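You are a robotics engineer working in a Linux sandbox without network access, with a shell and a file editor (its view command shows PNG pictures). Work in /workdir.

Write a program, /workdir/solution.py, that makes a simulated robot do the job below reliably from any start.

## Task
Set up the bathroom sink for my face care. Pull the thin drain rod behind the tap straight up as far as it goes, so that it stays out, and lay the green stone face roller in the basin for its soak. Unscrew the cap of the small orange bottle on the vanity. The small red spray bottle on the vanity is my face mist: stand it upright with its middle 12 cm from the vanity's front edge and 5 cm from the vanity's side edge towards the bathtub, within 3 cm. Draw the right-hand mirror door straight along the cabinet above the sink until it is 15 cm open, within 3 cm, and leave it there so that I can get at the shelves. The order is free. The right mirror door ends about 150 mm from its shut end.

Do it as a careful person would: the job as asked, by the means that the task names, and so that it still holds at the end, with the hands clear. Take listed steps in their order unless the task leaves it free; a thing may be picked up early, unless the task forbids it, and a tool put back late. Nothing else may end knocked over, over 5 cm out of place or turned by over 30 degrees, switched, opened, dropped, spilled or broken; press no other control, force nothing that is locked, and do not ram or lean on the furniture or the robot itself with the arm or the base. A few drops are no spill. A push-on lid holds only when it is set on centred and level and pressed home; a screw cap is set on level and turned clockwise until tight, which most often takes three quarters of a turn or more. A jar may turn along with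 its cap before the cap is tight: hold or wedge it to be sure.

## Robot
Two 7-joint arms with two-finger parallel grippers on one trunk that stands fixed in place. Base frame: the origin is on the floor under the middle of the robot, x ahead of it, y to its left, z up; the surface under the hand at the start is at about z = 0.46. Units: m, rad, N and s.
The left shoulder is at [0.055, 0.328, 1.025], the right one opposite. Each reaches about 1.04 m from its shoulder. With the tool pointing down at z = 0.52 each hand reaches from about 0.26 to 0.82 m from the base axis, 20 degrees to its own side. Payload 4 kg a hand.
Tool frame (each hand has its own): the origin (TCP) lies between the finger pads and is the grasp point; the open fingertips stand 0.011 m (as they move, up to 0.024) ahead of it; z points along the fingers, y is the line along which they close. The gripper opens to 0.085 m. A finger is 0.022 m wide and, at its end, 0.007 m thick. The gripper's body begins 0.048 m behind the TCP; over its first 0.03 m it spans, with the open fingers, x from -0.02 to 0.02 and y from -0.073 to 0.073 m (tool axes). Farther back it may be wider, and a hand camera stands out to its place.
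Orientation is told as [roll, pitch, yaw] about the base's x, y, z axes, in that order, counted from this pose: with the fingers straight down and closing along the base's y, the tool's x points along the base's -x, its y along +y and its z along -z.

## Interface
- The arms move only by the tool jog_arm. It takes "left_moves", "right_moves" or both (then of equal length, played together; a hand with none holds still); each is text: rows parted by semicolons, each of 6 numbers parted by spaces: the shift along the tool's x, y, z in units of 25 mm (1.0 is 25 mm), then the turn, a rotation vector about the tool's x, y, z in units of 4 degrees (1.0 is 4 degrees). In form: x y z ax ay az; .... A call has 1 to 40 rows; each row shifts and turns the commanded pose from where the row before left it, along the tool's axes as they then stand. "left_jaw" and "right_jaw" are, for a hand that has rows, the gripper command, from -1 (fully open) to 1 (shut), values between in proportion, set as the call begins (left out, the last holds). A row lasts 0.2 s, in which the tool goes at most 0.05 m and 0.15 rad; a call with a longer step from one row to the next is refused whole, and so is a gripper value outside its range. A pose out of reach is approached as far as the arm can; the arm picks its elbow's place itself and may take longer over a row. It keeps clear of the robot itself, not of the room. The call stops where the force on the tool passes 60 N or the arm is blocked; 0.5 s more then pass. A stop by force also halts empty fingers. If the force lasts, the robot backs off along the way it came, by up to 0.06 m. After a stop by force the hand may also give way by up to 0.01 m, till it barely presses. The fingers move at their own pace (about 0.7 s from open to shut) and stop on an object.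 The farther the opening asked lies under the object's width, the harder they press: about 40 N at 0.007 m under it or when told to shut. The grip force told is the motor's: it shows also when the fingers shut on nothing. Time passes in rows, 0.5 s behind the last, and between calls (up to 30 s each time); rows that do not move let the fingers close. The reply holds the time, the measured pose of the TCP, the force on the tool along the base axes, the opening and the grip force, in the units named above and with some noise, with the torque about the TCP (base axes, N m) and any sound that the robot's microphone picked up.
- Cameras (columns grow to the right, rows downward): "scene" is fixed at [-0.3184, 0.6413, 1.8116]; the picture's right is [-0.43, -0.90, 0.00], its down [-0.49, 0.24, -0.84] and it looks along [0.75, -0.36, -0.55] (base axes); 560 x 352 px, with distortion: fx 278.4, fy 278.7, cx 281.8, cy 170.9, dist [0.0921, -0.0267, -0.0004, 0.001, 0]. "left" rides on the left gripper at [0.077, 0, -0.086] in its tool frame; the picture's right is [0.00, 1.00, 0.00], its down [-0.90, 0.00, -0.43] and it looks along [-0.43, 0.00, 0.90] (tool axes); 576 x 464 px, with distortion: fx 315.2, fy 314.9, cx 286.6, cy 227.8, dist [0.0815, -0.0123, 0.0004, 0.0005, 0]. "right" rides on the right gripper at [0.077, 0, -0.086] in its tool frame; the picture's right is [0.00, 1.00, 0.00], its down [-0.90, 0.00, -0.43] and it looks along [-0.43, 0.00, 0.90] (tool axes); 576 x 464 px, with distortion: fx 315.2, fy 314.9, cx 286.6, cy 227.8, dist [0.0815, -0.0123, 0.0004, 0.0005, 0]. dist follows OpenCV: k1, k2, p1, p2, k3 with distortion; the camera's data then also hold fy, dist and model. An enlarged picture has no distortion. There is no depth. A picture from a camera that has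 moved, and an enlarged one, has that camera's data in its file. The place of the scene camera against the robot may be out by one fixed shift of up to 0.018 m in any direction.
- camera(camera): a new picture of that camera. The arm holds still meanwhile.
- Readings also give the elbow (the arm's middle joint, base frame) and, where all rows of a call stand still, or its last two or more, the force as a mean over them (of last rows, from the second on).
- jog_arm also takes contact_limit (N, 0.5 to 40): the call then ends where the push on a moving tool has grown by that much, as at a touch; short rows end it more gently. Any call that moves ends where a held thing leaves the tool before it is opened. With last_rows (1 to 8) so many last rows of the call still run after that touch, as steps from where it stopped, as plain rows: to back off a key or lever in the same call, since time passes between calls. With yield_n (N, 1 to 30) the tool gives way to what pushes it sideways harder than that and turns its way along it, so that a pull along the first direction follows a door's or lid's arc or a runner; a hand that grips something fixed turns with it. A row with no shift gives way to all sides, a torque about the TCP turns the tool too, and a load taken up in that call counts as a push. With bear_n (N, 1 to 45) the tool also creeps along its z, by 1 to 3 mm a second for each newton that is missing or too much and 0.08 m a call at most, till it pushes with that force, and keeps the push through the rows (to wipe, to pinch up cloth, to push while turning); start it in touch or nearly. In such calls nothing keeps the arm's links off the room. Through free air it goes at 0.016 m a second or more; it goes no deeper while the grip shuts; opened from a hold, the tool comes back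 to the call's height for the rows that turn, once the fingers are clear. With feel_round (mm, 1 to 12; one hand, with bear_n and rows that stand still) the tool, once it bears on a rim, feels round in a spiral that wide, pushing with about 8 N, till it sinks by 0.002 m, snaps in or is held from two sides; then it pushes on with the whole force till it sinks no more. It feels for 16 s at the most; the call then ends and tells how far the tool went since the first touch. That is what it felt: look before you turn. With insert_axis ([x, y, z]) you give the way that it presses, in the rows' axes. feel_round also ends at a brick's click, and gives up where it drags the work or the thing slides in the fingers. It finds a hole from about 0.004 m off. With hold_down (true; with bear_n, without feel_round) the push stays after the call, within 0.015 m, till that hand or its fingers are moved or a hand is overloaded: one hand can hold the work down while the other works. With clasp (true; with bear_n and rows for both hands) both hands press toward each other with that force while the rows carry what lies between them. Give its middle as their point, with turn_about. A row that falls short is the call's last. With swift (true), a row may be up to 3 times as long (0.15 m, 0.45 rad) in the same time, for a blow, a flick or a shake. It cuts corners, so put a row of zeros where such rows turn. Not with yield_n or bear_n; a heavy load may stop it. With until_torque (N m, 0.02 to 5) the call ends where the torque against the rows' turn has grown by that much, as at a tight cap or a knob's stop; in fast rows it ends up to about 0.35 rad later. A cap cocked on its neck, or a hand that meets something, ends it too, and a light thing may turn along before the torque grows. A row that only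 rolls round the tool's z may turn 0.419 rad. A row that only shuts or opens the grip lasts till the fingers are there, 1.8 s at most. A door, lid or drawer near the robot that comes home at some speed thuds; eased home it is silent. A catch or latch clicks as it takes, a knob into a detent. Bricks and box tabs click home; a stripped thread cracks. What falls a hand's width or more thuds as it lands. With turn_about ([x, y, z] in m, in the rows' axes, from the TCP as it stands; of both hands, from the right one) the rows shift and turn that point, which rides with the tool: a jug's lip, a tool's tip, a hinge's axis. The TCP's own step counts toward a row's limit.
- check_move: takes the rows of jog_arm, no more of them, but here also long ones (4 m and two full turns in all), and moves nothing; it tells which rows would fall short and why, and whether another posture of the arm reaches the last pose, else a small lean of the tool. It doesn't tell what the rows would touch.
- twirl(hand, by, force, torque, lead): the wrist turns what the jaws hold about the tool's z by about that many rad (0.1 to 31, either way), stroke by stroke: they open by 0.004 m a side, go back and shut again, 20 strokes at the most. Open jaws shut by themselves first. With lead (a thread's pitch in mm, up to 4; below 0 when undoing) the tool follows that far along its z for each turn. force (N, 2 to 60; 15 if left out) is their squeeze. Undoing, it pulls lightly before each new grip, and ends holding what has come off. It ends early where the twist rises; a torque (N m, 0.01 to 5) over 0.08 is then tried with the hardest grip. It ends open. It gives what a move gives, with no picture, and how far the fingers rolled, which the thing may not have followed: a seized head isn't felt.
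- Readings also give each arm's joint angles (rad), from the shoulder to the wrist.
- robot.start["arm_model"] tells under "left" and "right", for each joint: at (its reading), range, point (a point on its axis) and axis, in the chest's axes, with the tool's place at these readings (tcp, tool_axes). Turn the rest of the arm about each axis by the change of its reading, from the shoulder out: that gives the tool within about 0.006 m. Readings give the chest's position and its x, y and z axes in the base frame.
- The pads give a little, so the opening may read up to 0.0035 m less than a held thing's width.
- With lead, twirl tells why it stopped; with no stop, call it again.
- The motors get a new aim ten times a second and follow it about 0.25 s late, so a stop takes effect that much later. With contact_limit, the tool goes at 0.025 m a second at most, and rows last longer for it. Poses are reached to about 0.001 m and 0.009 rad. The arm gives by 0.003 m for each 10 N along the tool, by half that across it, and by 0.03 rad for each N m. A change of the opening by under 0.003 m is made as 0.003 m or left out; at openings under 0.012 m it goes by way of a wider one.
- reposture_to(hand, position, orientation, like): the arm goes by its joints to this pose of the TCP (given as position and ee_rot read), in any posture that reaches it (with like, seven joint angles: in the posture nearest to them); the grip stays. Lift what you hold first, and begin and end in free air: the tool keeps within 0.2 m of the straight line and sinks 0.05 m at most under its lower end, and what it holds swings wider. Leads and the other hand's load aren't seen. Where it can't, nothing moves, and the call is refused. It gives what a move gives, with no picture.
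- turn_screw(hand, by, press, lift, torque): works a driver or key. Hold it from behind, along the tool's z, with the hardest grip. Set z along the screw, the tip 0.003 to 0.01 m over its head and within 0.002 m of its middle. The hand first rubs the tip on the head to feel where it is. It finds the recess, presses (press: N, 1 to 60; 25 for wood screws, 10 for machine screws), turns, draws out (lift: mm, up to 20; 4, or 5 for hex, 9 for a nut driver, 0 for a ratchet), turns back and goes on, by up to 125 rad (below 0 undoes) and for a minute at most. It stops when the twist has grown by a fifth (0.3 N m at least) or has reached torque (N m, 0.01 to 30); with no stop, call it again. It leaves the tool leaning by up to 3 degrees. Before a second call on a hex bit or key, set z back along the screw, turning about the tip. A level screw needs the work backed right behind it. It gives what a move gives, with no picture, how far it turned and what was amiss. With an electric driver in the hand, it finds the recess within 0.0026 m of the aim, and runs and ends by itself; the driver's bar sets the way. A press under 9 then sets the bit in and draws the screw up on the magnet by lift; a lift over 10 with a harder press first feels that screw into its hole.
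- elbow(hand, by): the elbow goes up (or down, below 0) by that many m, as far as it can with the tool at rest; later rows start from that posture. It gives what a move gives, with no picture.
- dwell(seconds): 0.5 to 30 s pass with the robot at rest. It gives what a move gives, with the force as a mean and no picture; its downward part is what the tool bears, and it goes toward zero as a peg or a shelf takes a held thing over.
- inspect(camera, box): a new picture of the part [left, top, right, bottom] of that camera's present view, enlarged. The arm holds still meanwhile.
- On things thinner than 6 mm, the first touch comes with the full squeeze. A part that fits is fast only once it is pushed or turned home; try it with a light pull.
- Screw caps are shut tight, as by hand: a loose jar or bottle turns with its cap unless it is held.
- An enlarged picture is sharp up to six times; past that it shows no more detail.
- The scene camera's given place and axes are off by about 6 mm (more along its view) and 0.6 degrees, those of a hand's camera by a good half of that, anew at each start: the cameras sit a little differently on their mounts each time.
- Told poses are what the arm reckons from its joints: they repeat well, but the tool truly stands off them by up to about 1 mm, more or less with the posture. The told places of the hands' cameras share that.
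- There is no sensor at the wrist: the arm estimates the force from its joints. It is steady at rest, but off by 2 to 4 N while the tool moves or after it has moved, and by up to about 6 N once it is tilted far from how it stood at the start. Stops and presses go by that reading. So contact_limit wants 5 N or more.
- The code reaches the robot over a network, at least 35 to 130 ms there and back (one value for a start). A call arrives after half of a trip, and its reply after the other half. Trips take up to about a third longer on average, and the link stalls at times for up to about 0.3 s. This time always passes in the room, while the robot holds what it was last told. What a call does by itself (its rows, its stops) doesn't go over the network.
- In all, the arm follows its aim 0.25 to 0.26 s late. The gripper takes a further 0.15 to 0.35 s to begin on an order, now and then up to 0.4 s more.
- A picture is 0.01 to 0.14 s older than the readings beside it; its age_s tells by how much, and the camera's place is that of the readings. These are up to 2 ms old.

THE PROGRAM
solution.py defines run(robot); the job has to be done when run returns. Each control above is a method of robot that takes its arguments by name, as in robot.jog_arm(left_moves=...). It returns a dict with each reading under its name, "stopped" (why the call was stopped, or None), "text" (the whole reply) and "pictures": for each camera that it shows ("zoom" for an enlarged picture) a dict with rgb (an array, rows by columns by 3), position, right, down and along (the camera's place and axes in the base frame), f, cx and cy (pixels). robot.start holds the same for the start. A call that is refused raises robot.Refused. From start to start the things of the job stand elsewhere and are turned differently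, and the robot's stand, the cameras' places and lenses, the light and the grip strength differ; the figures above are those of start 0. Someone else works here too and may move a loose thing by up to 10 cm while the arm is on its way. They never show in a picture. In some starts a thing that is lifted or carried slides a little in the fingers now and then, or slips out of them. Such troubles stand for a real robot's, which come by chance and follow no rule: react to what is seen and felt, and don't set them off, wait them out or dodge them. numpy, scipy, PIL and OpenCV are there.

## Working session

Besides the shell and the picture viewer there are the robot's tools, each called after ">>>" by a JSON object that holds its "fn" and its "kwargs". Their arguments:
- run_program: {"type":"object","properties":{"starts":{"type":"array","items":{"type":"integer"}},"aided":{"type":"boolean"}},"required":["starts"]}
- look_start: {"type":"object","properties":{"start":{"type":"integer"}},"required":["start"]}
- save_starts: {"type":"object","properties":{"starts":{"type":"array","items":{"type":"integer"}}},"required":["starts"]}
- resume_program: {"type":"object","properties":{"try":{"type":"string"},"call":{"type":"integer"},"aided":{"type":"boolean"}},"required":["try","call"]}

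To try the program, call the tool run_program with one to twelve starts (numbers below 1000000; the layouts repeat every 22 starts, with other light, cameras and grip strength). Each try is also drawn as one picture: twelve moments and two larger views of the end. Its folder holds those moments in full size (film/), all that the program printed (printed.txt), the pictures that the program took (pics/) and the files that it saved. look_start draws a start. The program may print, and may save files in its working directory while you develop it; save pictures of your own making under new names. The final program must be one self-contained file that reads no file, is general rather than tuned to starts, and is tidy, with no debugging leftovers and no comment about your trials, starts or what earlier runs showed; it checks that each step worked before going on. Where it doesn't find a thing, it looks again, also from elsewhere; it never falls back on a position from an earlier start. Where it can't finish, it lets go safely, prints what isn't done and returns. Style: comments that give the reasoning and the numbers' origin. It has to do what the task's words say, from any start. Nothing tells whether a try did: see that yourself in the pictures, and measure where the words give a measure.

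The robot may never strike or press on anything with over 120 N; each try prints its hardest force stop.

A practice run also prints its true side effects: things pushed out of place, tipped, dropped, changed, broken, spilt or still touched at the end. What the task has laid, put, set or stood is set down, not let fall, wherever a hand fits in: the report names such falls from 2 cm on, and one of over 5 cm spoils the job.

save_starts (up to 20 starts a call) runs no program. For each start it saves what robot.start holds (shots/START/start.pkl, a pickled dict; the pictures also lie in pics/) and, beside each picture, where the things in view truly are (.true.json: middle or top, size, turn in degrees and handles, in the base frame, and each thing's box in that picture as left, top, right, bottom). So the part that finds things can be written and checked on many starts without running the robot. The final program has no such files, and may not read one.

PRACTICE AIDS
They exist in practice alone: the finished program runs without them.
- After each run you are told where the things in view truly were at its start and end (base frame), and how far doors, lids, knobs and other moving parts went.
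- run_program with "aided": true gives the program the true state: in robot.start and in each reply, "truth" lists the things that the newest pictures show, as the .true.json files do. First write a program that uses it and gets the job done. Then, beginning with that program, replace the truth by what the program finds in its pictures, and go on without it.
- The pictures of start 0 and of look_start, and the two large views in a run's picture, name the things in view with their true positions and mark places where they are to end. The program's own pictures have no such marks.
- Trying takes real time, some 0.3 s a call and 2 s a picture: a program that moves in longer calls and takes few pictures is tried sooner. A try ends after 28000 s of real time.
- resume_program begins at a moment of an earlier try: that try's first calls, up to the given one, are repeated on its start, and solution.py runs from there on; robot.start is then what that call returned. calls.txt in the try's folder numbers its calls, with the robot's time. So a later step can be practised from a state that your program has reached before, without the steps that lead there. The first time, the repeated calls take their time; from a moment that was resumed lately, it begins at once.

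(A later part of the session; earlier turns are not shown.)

View /workdir/v/m_left_0.png

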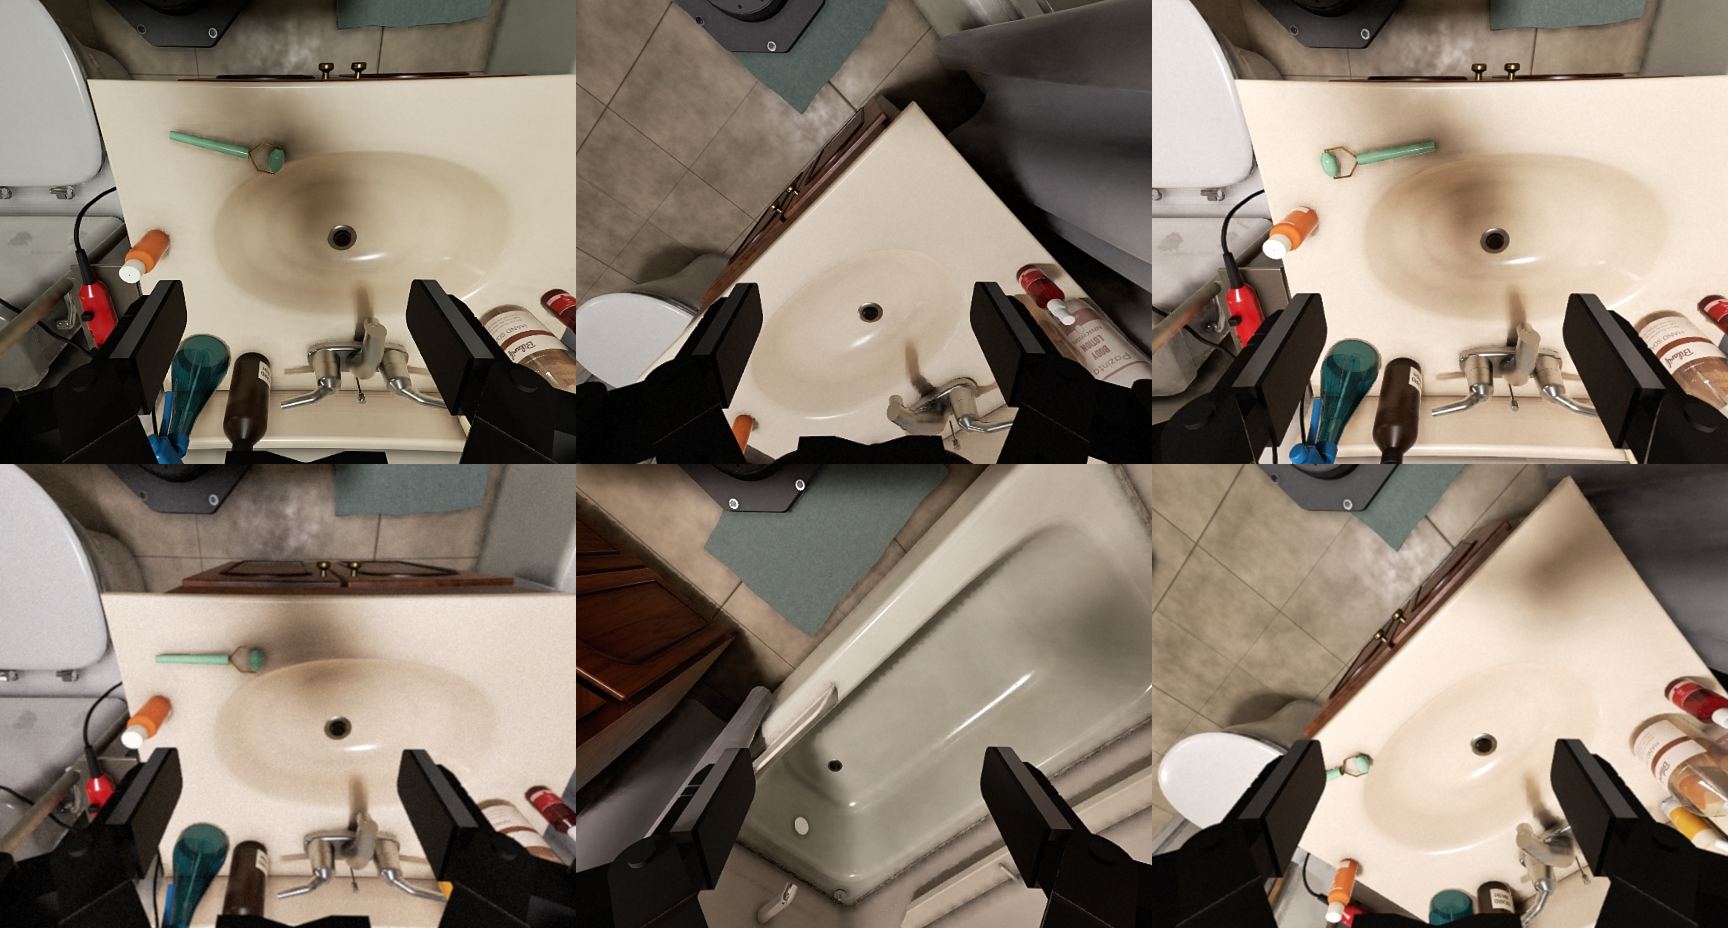

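View /workdir/v/m_scene_0.png

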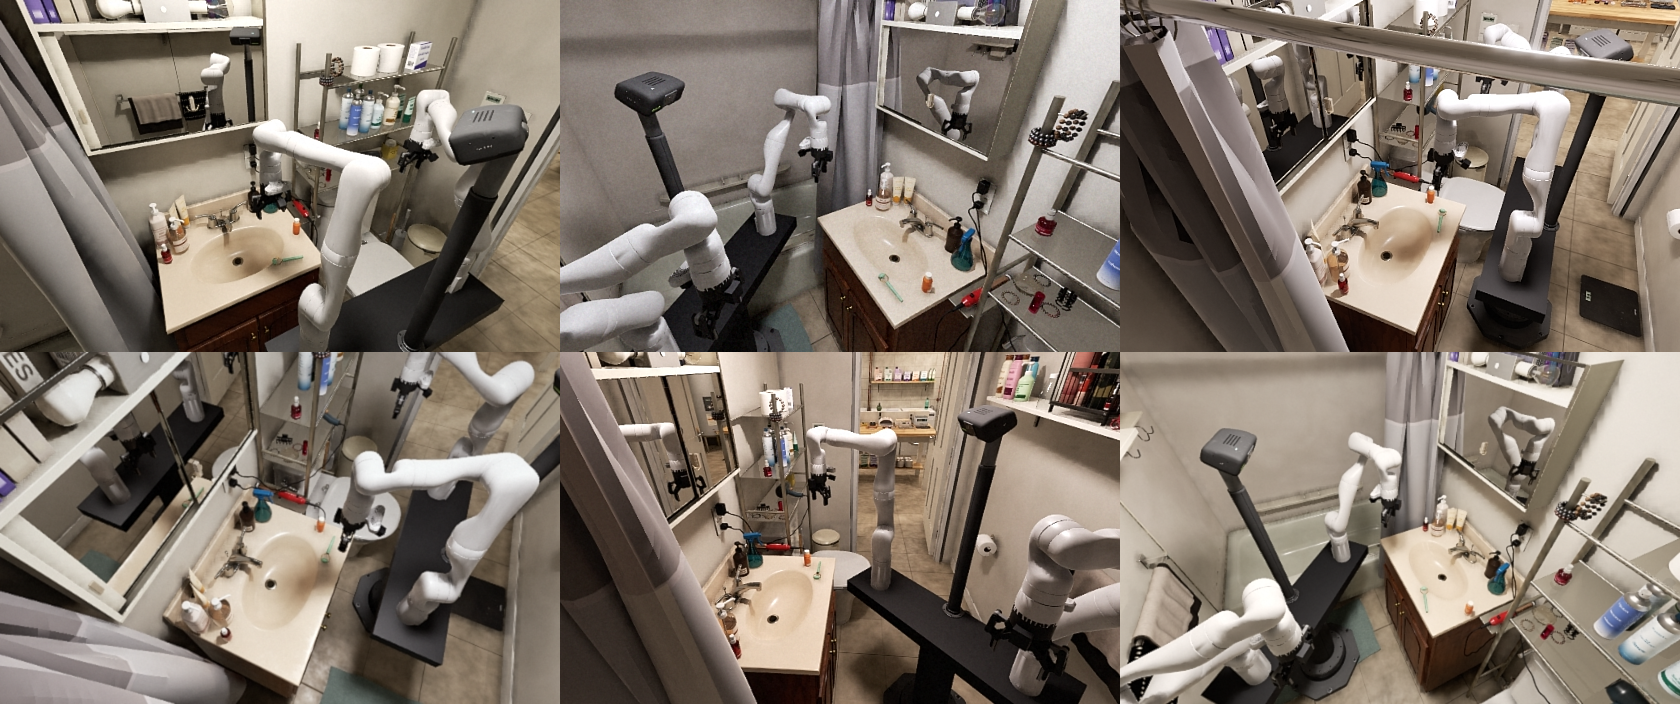

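```bash
cd /workdir; cat > truth.py <<'E'
import json,pickle,numpy as np
def load(i):
    t={}
    for c in ['scene','left','right']:
        for x in json.load(open(f'/workdir/shots/{i}/pics/000_{c}.true.json'))['things']: t[x['name']]=x
    s=pickle.load(open(f'/workdir/shots/{i}/start.pkl','rb'))
    return t,s
def frame(t):
    a=np.radians(t['bathroom sink']['yaw']); o=np.array(t['bathroom sink']['top']); o[2]=0
    R=np.array([[np.cos(a),-np.sin(a),0],[np.sin(a),np.cos(a),0],[0,0,1]])
    return o,R,a
E
python3 -c "
from truth import *
np.set_printoptions(precision=3,suppress=True)
seen={}
for i in range(22):
    t,s=load(i); o,R,a=frame(t)
    V=lambda p:(R.T@(np.array(p)-o))
    g=lambda n:V(t[n]['centre'])[:2] if n in t else None
    print(i,'yaw',round(np.degrees(a)),'sink',o[:2],'base',V([0,0,0])[:2],'roller',g('jade face roller'),round(t['jade face roller']['yaw']-np.degrees(a)),'gel',g('travel shower gel'),'mist',g('face mist bottle'),'L',np.array(s['left_position'][:2]),'R',np.array(s['right_position'][:2]))
    for n,x in t.items():
        seen.setdefault(n,[]).append((i,V(x.get('centre',x.get('top'))),x.get('size'),x.get('foot_top_z'),[V(h) for h in x.get('handles',[])]))
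for n,l in seen.items():
    P=np.array([x[1] for x in l]); print(n,len(l),P.min(0),P.max(0),l[0][2:])
"
```

```text
0 yaw 0 sink [0.545 0.432] base [-0.545 -0.432] roller [-0.17  -0.169] 77 gel [-0.045 -0.277] mist [0.051 0.283] L [0.374 0.335] R [ 0.374 -0.335]
1 yaw 45 sink [0.716 0.337] base [-0.745  0.268] roller [-0.164 -0.195] 90 gel [-0.049 -0.262] mist [0.051 0.283] L [0.374 0.336] R [ 0.373 -0.335]
2 yaw 0 sink [0.545 0.432] base [-0.545 -0.432] roller [-0.164 -0.171] -80 gel [-0.082 -0.272] mist [0.051 0.283] L [0.374 0.335] R [ 0.374 -0.335]
3 yaw 0 sink [0.595 0.432] base [-0.595 -0.432] roller [-0.165 -0.195] 90 gel [-0.095 -0.272] mist [0.051 0.283] L [0.374 0.335] R [ 0.374 -0.335]
4 yaw -45 sink [ 0.549 -0.504] base [-0.745 -0.032] roller [-0.165 -0.194] 90 gel [-0.104 -0.243] mist [0.052 0.284] L [0.374 0.336] R [ 0.174 -0.655]
5 yaw 45 sink [0.646 0.408] base [-0.745  0.168] roller [-0.187 -0.152] 68 gel [-0.041 -0.29 ] mist [0.051 0.283] L [0.374 0.336] R [ 0.374 -0.335]
6 yaw 45 sink [0.575 0.479] base [-0.745  0.068] roller [-0.165 -0.195] 90 gel [-0.09  -0.234] mist [0.051 0.283] L [0.173 0.656] R [ 0.373 -0.335]
7 yaw 45 sink [0.716 0.337] base [-0.745  0.268] roller [-0.174 -0.171] -60 gel [-0.045 -0.301] mist [0.051 0.283] L [0.374 0.336] R [ 0.373 -0.336]
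8 yaw 0 sink [0.595 0.432] base [-0.595 -0.432] roller [-0.178 -0.145] -104 gel [-0.106 -0.269] mist [0.051 0.283] L [0.374 0.335] R [ 0.374 -0.335]
9 yaw 45 sink [0.646 0.408] base [-0.745  0.168] roller [-0.165 -0.195] 90 gel [-0.064 -0.269] mist [0.051 0.283] L [0.374 0.336] R [ 0.373 -0.336]
10 yaw 45 sink [0.716 0.337] base [-0.745  0.268] roller [-0.164 -0.195] 90 gel [-0.028 -0.288] mist [0.051 0.283] L [0.374 0.335] R [ 0.373 -0.335]
11 yaw 0 sink [0.645 0.432] base [-0.645 -0.432] roller [-0.165 -0.195] 90 gel [-0.032 -0.292] mist [0.051 0.283] L [0.374 0.335] R [ 0.374 -0.335]
12 yaw 45 sink [0.716 0.337] base [-0.745  0.268] roller [-0.173 -0.194] 121 gel [-0.061 -0.26 ] mist [0.051 0.283] L [0.374 0.336] R [ 0.373 -0.335]
13 yaw 0 sink [0.595 0.432] base [-0.595 -0.432] roller [-0.165 -0.195] 90 gel [-0.221 -0.298] mist [0.051 0.283] L [0.374 0.336] R [ 0.374 -0.335]
14 yaw -45 sink [ 0.408 -0.646] base [-0.745  0.168] roller [-0.19  -0.182] 49 gel [-0.042 -0.254] mist [0.051 0.283] L [0.373 0.336] R [ 0.373 -0.335]
15 yaw 45 sink [0.646 0.408] base [-0.745  0.168] roller [-0.197 -0.158] -54 gel [-0.074 -0.288] mist [0.051 0.283] L [0.374 0.335] R [ 0.373 -0.336]
16 yaw 0 sink [0.595 0.432] base [-0.595 -0.432] roller [-0.165 -0.195] 90 gel [-0.11  -0.228] mist [0.051 0.283] L [0.374 0.336] R [ 0.374 -0.335]
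17 yaw 0 sink [0.595 0.432] base [-0.595 -0.432] roller [-0.197 -0.138] -44 gel [-0.06  -0.296] mist [0.051 0.283] L [0.374 0.335] R [ 0.374 -0.336]
18 yaw 45 sink [0.575 0.479] base [-0.745  0.068] roller [-0.185 -0.12 ] 86 gel [-0.088 -0.249] mist [0.051 0.283] L [0.174 0.655] R [ 0.373 -0.336]
19 yaw 0 sink [0.645 0.432] base [-0.645 -0.432] roller [-0.16 -0.17] 88 gel [-0.082 -0.235] mist [0.051 0.283] L [0.373 0.335] R [ 0.374 -0.336]
20 yaw 0 sink [0.545 0.482] base [-0.545 -0.482] roller [-0.165 -0.156] -93 gel [-0.078 -0.272] mist [0.051 0.283] L [0.374 0.335] R [ 0.374 -0.335]
21 yaw 0 sink [0.545 0.432] base [-0.545 -0.432] roller [-0.161 -0.166] 82 gel [-0.116 -0.303] mist [0.051 0.283] L [0.373 0.335] R [ 0.374 -0.336]
pop-up drain rod 20 [0.201 0.013 0.879] [0.202 0.013 0.879] (None, None, [array([0.201, 0.013, 0.885])])
jade face roller 22 [-0.197 -0.195  0.838] [-0.16  -0.12   0.838] ([0.134, 0.034, 0.018], [0.829, 0.847], [])
bathroom sink 22 [0.    0.    0.706] [0.    0.    0.706] ([0.1, 0.14], None, [])
right mirror door 22 [ 0.162 -0.063  1.505] [ 0.162 -0.063  1.505] (None, None, [array([0.155, 0.063, 1.447])])
travel shower gel 22 [-0.221 -0.303  0.869] [-0.028 -0.228  0.869] ([0.034, 0.034, 0.081], [0.829, 0.91], [])
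face mist bottle 22 [0.051 0.283 0.87 ] [0.052 0.284 0.87 ] ([0.035, 0.033, 0.082], [0.829, 0.911], [])
vanity far corner 22 [-0.126  0.273  0.829] [-0.124  0.274  0.829] ([0.18, 0.08], None, [])
hair dryer switch 4 [ 0.082 -0.775  1.021] [ 0.082 -0.775  1.021] (None, None, [array([ 0.081, -0.775,  1.023])])
travel shower gel cap 12 [-0.221 -0.303  0.907] [-0.032 -0.228  0.907] ([0.023, 0.023, 0.015], [0.9, 0.915], [])
hand sanitizer bottle 8 [ 0.104 -0.784  1.283] [ 0.104 -0.784  1.283] ([0.062, 0.062, 0.136], [1.215, 1.351], [])
air freshener can 10 [ 0.081 -0.7    1.305] [ 0.081 -0.7    1.305] ([0.05, 0.05, 0.181], [1.215, 1.396], [])
hair dryer 11 [ 0.093 -0.818  1.005] [ 0.093 -0.818  1.005] ([0.18, 0.173, 0.085], [0.958, 1.051], [])
body lotion bottle 12 [ 0.102 -0.873  0.924] [0.159 0.285 1.293] ([0.062, 0.062, 0.156], [1.215, 1.371], [])
mousse can 12 [ 0.082 -0.633  1.3  ] [ 0.083 -0.633  1.3  ] ([0.05, 0.05, 0.171], [1.215, 1.386], [])
foot balm tube 9 [ 0.079 -0.971  1.282] [ 0.079 -0.971  1.282] ([0.056, 0.037, 0.118], [1.222, 1.341], [])
hand sanitizer pump 5 [ 0.097 -0.786  1.378] [ 0.097 -0.786  1.378] (None, None, [array([ 0.104, -0.784,  1.386])])
hand soap pump 10 [0.095 0.221 0.997] [0.095 0.221 0.997] (None, None, [array([0.101, 0.228, 1.005])])
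face mist spray button 10 [0.051 0.283 0.919] [0.051 0.283 0.919] (None, None, [array([0.051, 0.283, 0.927])])
body lotion pump 10 [0.153 0.284 1.047] [0.153 0.284 1.047] (None, None, [array([0.161, 0.285, 1.055])])
hand soap bottle 10 [0.1   0.228 0.899] [0.101 0.228 0.899] ([0.078, 0.078, 0.141], [0.829, 0.97], [])
fuchsia lipstick cap 7 [ 0.09  -0.532  1.02 ] [ 0.091 -0.532  1.02 ] ([0.021, 0.021, 0.044], [0.998, 1.042], [])
water spray trigger 5 [ 0.128 -0.247  0.96 ] [ 0.129 -0.246  0.96 ] (None, None, [array([ 0.124, -0.248,  0.952])])
beard wash pump 2 [ 0.188 -0.157  0.997] [ 0.188 -0.157  0.997] (None, None, [array([ 0.195, -0.159,  1.005])])
fuchsia lipstick 1 [ 0.09  -0.532  0.995] [ 0.09  -0.532  0.995] ([0.021, 0.021, 0.05], [0.97, 1.02], [])
coil hair tie 2 [ 0.068 -0.554  0.974] [ 0.133 -0.477  0.974] ([0.055, 0.049, 0.011], [0.969, 0.979], [])
perfume bottle 1 [ 0.116 -0.467  1.247] [ 0.116 -0.467  1.247] ([0.04, 0.038, 0.064], [1.215, 1.279], [])
hair dryer cord 1 [ 0.094 -0.46   0.927] [ 0.094 -0.46   0.927] (None, None, [])
curling iron switch 1 [ 0.054 -0.374  0.866] [ 0.054 -0.374  0.866] (None, None, [array([ 0.054, -0.374,  0.868])])
glass ring dish 1 [ 0.14  -0.477  0.985] [ 0.14  -0.477  0.985] ([0.084, 0.082, 0.029], [0.97, 0.999], [])
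shower curtain 2 [0.094 0.527 1.027] [0.094 0.527 1.027] (None, None, [])
```

View /workdir/v/m_scene_6.png

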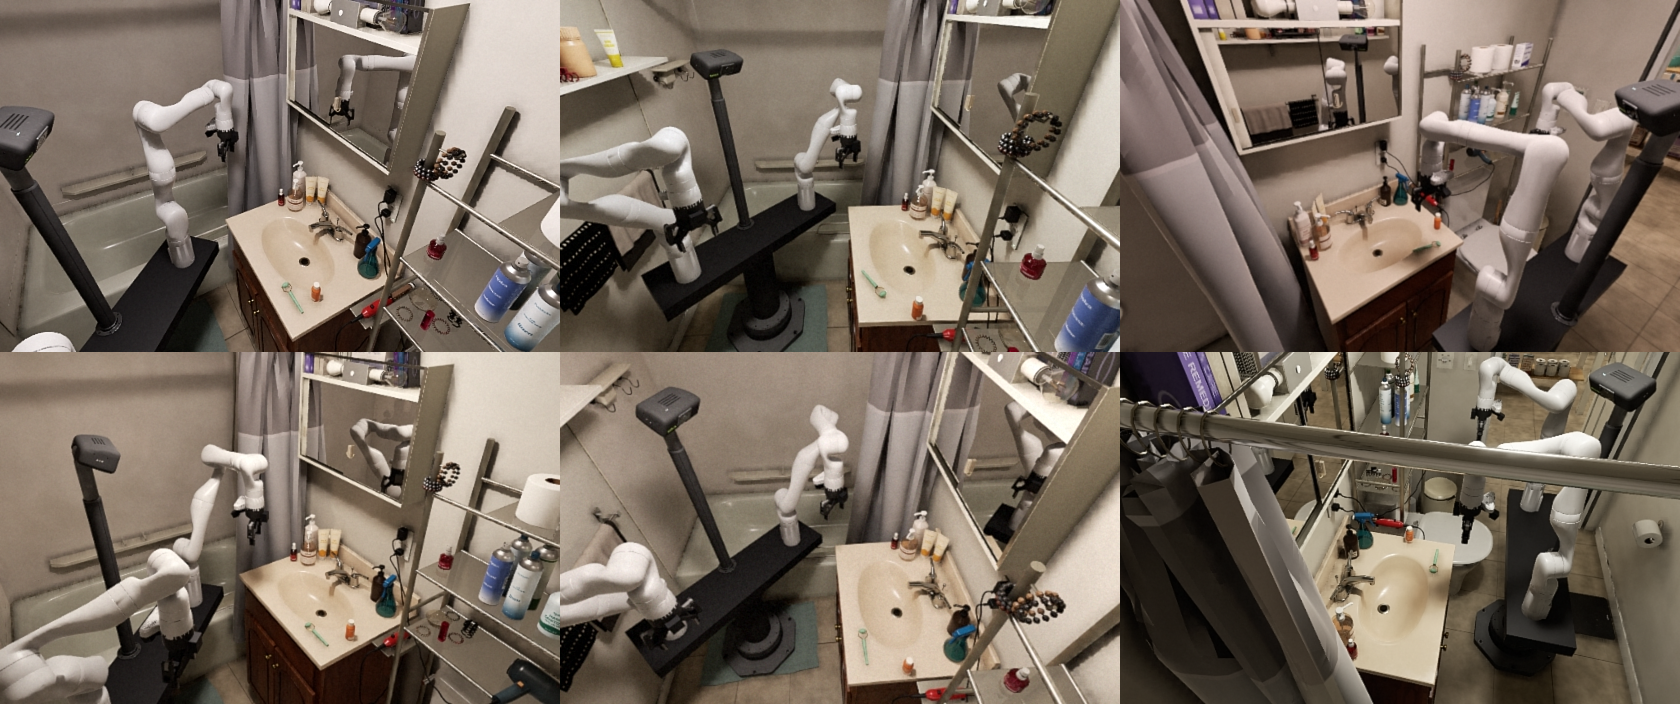

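View /workdir/v/m_scene_12.png

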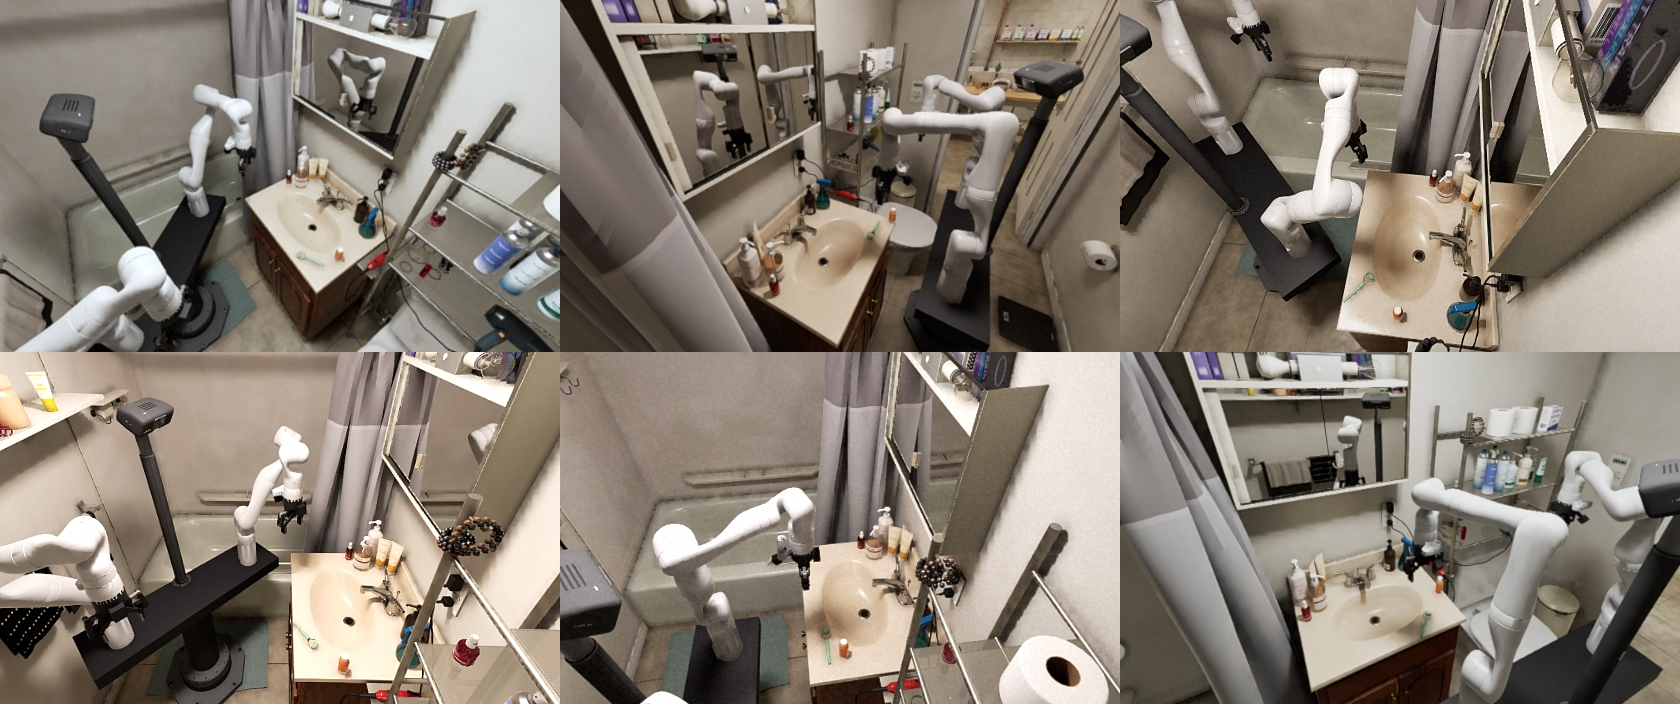

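View /workdir/v/m_scene_18.png

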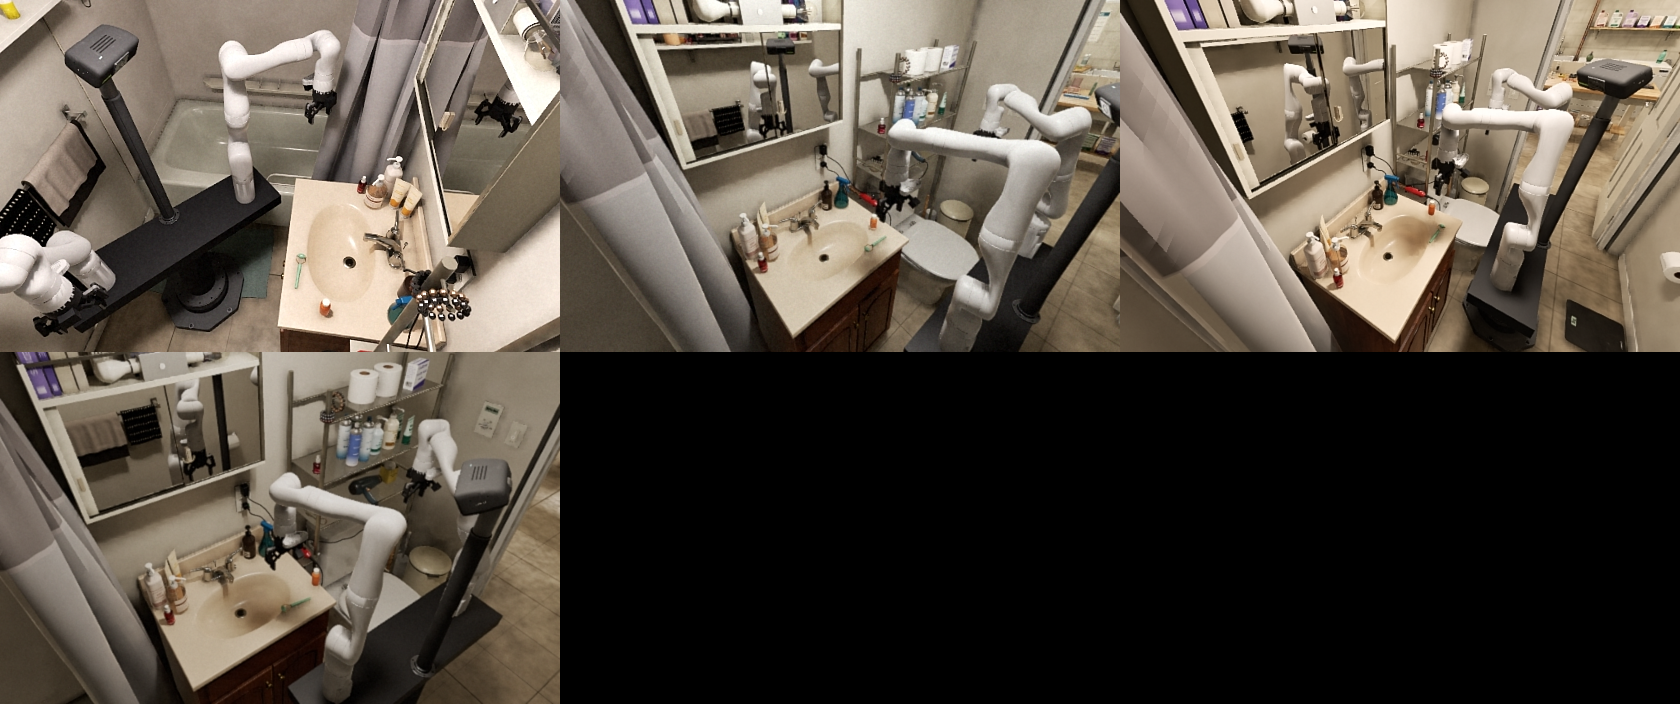

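```bash
cd /workdir
cat > xlib.py <<'E'
import numpy as np, pickle
from scipy.spatial.transform import Rotation as Rot
np.set_printoptions(precision=4,suppress=True,linewidth=200)
R0=np.diag([-1.,1,-1])
def pose(r,h):
    return np.array(r[h+'_position']), Rot.from_euler('xyz',r[h+'_ee_rot']).as_matrix()@R0
def rows_to(p0,A,p1,B,step=0.04,turn=0.12):
    rv=Rot.from_matrix(A.T@B).as_rotvec()
    n=max(1,int(np.ceil(max(np.linalg.norm(p1-p0)/step,np.linalg.norm(rv)/turn))))
    out=[];C=A
    for i in range(n):
        out.append(np.r_[C.T@(p1-p0)/n/0.025,np.degrees(rv/n)/4]); C=C@Rot.from_rotvec(rv/n).as_matrix()
    return out
def txt(rows): return '; '.join(' '.join(f'{x:.4f}' for x in r) for r in rows)
def tool(z,x):
    z=np.array(z,float);z/=np.linalg.norm(z);x=np.array(x,float);x-=z*(x@z);x/=np.linalg.norm(x)
    return np.c_[x,np.cross(z,x),z]
class X:
    def __init__(s,robot):
        s.rb=robot;s.r=robot.start
        t={x['name']:x for x in robot.start['truth']}
        a=np.radians(t['bathroom sink']['yaw']); s.o=np.array(t['bathroom sink']['top']); s.o[2]=0
        s.R=Rot.from_euler('z',a).as_matrix()
    def go(s,h,p,B,jaw=None,step=0.04,**k):
        p0,A=pose(s.r,h); p1=s.o+s.R@np.array(p); B=s.R@B
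        rows=rows_to(p0,A,p1,B,step)
        for i in range(0,len(rows),40):
            a={h+'_moves':txt(rows[i:i+40])}
            if jaw is not None:a[h+'_jaw']=jaw
            s.r=s.rb.jog_arm(**a,**k)
        q,C=pose(s.r,h)
        print('go',h,p,'err',q-p1,Rot.from_matrix(C@B.T).as_rotvec(),'stop',s.r['stopped'],'q',s.r[h+'_joint angles'],'F',s.r[h+'_force'],list(s.r['pictures']) if 'pictures' in s.r else None)
        return s.r
E
cat xlib.py > solution.py; cat >> solution.py <<'E'
def run(robot):
    x=X(robot)
    print(robot.start['truth'][:2])
    r=robot.inspect(camera='scene',box=[230,110,330,230]); print(r['text']); print({k:v for k,v in r['pictures']['zoom'].items() if k!='rgb'})
    robot.inspect(camera='scene',box=[380,80,480,190])
    robot.inspect(camera='scene',box=[150,170,270,280])
    robot.inspect(camera='scene',box=[150,60,270,160])
    r=x.go('left',[-0.1,0,1.1],tool([0.3,0,-1],[-1,0,0])); print(r['text'])
    robot.camera(camera='left')
    x.go('left',[0.0,0.0,1.05],tool([0.3,0,-1],[-1,0,0]))
    r=robot.camera(camera='left'); print(r['text'])
    robot.inspect(camera='left',box=[180,150,400,330])
    x.go('left',[-0.05,0.15,1.08],tool([0.3,0,-1],[-1,0,0]))
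    robot.camera(camera='left')
    x.go('left',[-0.05,-0.15,1.08],tool([0.3,0,-1],[-1,0,0]))
    robot.camera(camera='left')
    x.go('left',[-0.05,0.0,1.2],tool([1,0,-0.6],[-1,0,0]))
    robot.camera(camera='left')
    p,A=pose(x.r,'left')
    r=robot.check_move(left_moves=txt([[0,0,30,0,0,0]])); print(r['text']); print(r.keys())
E
```

```text
(no output)
```

>>> {"fn": "run_program", "kwargs": {"starts": [0], "aided": true}}

```text
start 0: the program ran to its end; ended at 10 s after 16 calls; force stops 0; side effects: faucet rod was not taken as far as it goes; picture: runs/003_start0/film.png
truly, at the start (base frame, m): pop-up drain rod middle [0.746, 0.445, 0.879], slid to -0.0 (shut 0.0, open 0.02); jade face roller middle [0.375, 0.263, 0.838], turned 77.0 degrees; bathroom sink top [0.545, 0.432, 0.706], turned 0.0 degrees; right mirror door middle [0.707, 0.369, 1.505], slid to 0.0 (shut 0.0, open 0.27); travel shower gel middle [0.5, 0.155, 0.869], turned 23.0 degrees; face mist bottle middle [0.596, 0.715, 0.87], turned -70.0 degrees; vanity far corner top [0.42, 0.705, 0.829], turned 0.0 degrees; hair dryer switch middle [0.627, -0.343, 1.021], slid to 0.0 (shut 0.0, open 0.018); travel shower gel cap middle [0.5, 0.155, 0.907], turned 23.0 degrees; hand sanitizer bottle middle [0.649, -0.352, 1.283], turned -80.0 degrees; air freshener can middle [0.626, -0.268, 1.305], turned -89.0 degrees; hair dryer middle [0.638, -0.386, 1.005], turned -90.0 degrees; body lotion bottle middle [0.647, -0.441, 1.293], turned -80.0 degrees; mousse can middle [0.627, -0.201, 1.3], turned -101.0 degrees; foot balm tube middle [0.624, -0.539, 1.282], turned -77.0 degrees; hand sanitizer pump middle [0.642, -0.354, 1.378], slid to -0.0 (shut 0.0, open 0.014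)
truly, at the end (base frame, m): pop-up drain rod middle [0.746, 0.445, 0.879], slid to -0.0 (shut 0.0, open 0.02); jade face roller middle [0.375, 0.263, 0.838], turned 77.0 degrees; bathroom sink top [0.545, 0.432, 0.706], turned 0.0 degrees; right mirror door middle [0.707, 0.369, 1.505], slid to 0.0 (shut 0.0, open 0.27); travel shower gel middle [0.5, 0.155, 0.869], turned 23.0 degrees; face mist bottle middle [0.596, 0.715, 0.87], turned -70.0 degrees; vanity far corner top [0.42, 0.705, 0.829], turned 0.0 degrees; hair dryer switch middle [0.627, -0.343, 1.021], slid to 0.0 (shut 0.0, open 0.018); hand sanitizer bottle middle [0.649, -0.352, 1.283], turned -80.0 degrees; air freshener can middle [0.626, -0.268, 1.305], turned -89.0 degrees; cabinet light switch middle [0.761, 0.305, 1.313], turned to -12.0 degrees (shut -12.0, open 12.0); hair dryer middle [0.638, -0.386, 1.005], turned -90.0 degrees; body lotion bottle middle [0.647, -0.441, 1.293], turned -80.0 degrees; hand soap pump middle [0.64, 0.653, 0.997], slid to -0.0 (shut 0.0, open 0.014); mousse can middle [0.627, -0.201, 1.3], turned -101.0 degrees; beard wash pump middle [0.733, 0.275, 0.997], slid to -0.0 (shut 0.0, open 0.014)
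truly, parts that move: pop-up drain rod slides from 0 (shut) to 20 (open) mm: -0 at the start, -0 to -0 on the way, -0 at the end; right mirror door slides from 0 (shut) to 270 (open) mm: 0 at the start, 0 to 0 on the way, 0 at the end; hair dryer switch slides from 0 (shut) to 18 (open) mm: 0 at the start, 0 to 0 on the way, 0 at the end; hand sanitizer pump slides from 0 (shut) to 14 (open) mm: -0 at the start, -0 to -0 on the way, -0 at the end; foot balm tube flip cap turns from 0 (shut) to 150 (open) degrees: -0 at the start, -0 to -0 on the way, -0 at the end; hand soap pump slides from 0 (shut) to 14 (open) mm: -0 at the start, -0 to -0 on the way, -0 at the end; beard wash pump slides from 0 (shut) to 14 (open) mm: -0 at the start, -0 to -0 on the way, -0 at the end; cold sink handle turns from 0 (shut) to 70 (open) degrees: 0 at the start, 0 to 0 on the way, 0 at the end
[{'name': 'pop-up drain rod', 'centre': [0.746, 0.445, 0.879], 'handles': [[0.746, 0.445, 0.885]], 'moves': 'slides', 'axis': [0.0, 0.0, 1.0], 'now': -0.0, 'shut_open': [0.0, 0.02]}, {'name': 'jade face roller', 'centre': [0.375, 0.263, 0.838], 'size': [0.134, 0.034, 0.018], 'yaw': 77.0, 'tilt': 0, 'foot_top_z': [0.829, 0.847]}]
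2.93 times; it has an f, cx and cy of its own
{'position': array([-0.3184,  0.6413,  1.8116]), 'right': array([-0.4342, -0.9008,  0.    ]), 'down': array([-0.495 ,  0.2386, -0.8355]), 'along': array([ 0.7526, -0.3627, -0.5495]), 'f': 816.1, 'cx': 285.2, 'cy': 177.5, 'age_s': 0.046}
go left [-0.1, 0, 1.1] err [-0.0006  0.0006 -0.0002] [-0.0019  0.0075 -0.0006] stop None q [-2.206, -0.206, -1.58, 1.689, -0.389, 1.229, -2.449] F [-0.7, 0.5, 0.9] []
clock: 1.9
left_position: [0.4444, 0.4326, 1.0998]
left_ee_rot: [-0.002, -0.284, 0.0]
left_force: [-0.7, 0.5, 0.9]
left_torque: [-0.12, 0.01, -0.03]
left_grip_width: 0.0851
left_grip_force: 0.0
left_joint angles: [-2.206, -0.206, -1.58, 1.689, -0.389, 1.229, -2.449]
left_elbow: [0.1049, 0.249, 1.4351]
right_position: [0.3737, -0.3354, 1.1289]
right_ee_rot: [0.002, -0.002, 0.0]
right_force: [0.4, 0.7, 0.3]
right_torque: [0.0, 0.0, -0.08]
right_grip_width: 0.0851
right_grip_force: 0.0
right_joint angles: [-1.915, -0.384, -1.33, 1.571, -0.375, 1.66, -2.574]
right_elbow: [0.105, -0.173, 1.4131]
left joints allow a turn about the tool's z of: [5.585, -1.396]
chest position: [-0.0001, -0.0, 1.025]
chest axes: [[1.0, 0.0, 0.0], [0.0, 1.0, 0.0], [0.0, 0.0, 1.0]]
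go left [0.0, 0.0, 1.05] err [ 0.0005 -0.0004  0.0004] [ 0.0029 -0.0035 -0.0031] stop None q [-2.609, -0.506, -1.845, 1.569, -0.709, 1.237, -2.292] F [-0.4, 1.0, -0.6] []
taken
go left [-0.05, 0.15, 1.08] err [ 0.0003 -0.0002 -0.0003] [-0.0019 -0.0035  0.0034] stop None q [-3.063, -0.506, -1.902, 1.433, -0.747, 1.414, -1.984] F [0.1, 0.5, 0.9] []
go left [-0.05, -0.15, 1.08] err [-0.0012 -0.0004  0.0003] [ 0.0048  0.0015 -0.0006] stop None q [-1.955, -0.466, -1.527, 1.658, -0.595, 1.251, -2.653] F [0.2, 0.1, 1.7] []
go left [-0.05, 0.0, 1.2] err [ 0.0006  0.0008 -0.0007] [-0.0021  0.0004  0.0016] stop None q [-1.227, -0.29, -0.468, 2.051, -1.159, 0.806, -1.801] F [0.0, 1.9, 1.0] []
left hand would fall short: row 1 (row 1: joint 4 at its end (1 is at the shoulder); short by 0.099 m and 0.0 rad; no clear posture reaches the last pose from here)
dict_keys(['stopped', 'text', 'left hand would fall short', 'truth', 'pictures'])
```

```bash
cd /workdir; ls -R runs/003_start0 | head -50; cat runs/003_start0/calls.txt | cut -c1-150; cat > mont.py <<'E'
import sys
from PIL import Image
def mont(out,files,cols=2,scale=1):
    ims=[Image.open(f).convert('RGB') for f in files]
    ims=[i.resize((int(i.width*scale),int(i.height*scale)),Image.LANCZOS) if scale!=1 else i for i in ims]
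    w=max(i.width for i in ims);h=max(i.height for i in ims)
    M=Image.new('RGB',(w*min(cols,len(ims)),h*((len(ims)+cols-1)//cols)))
    for k,im in enumerate(ims): M.paste(im,((k%cols)*w,(k//cols)*h))
    M.save(out)
if __name__=='__main__': mont('/workdir/v/m.png',sys.argv[3:],int(sys.argv[1]),float(sys.argv[2]))
E
python3 mont.py 3 1 $(ls runs/003_start0/pics/*.png | grep -v 000_)
```

```text
runs/003_start0:
calls.txt
film
film.png
pics
printed.txt
solution.py

runs/003_start0/film:
00_0s.png
01_0s.png
02_0s.png
03_5s.png
04_5s.png
05_5s.png
06_5s.png
07_5s.png
08_5s.png
09_10s.png
10_10s.png
11_10s.png

runs/003_start0/pics:
000_left.json
000_left.png
000_right.json
000_right.png
000_scene.json
000_scene.png
001_zoom.json
001_zoom.png
002_zoom.json
002_zoom.png
003_zoom.json
003_zoom.png
004_zoom.json
004_zoom.png
006_left.json
006_left.png
008_left.json
008_left.png
009_zoom.json
009_zoom.png
012_left.json
012_left.png
014_left.json
014_left.png
016_left.json
016_left.png
1 0.1 s inspect
2 0.2 s inspect
3 0.3 s inspect
4 0.5 s inspect
5 1.9 s jog_arm
6 2.0 s camera
7 3.5 s jog_arm
8 3.6 s camera
9 3.7 s inspect
10 5.3 s jog_arm
11 5.5 s camera
12 7.7 s jog_arm
13 7.8 s camera
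14 9.8 s jog_arm
15 10.0 s camera
16 10.1 s check_move
```

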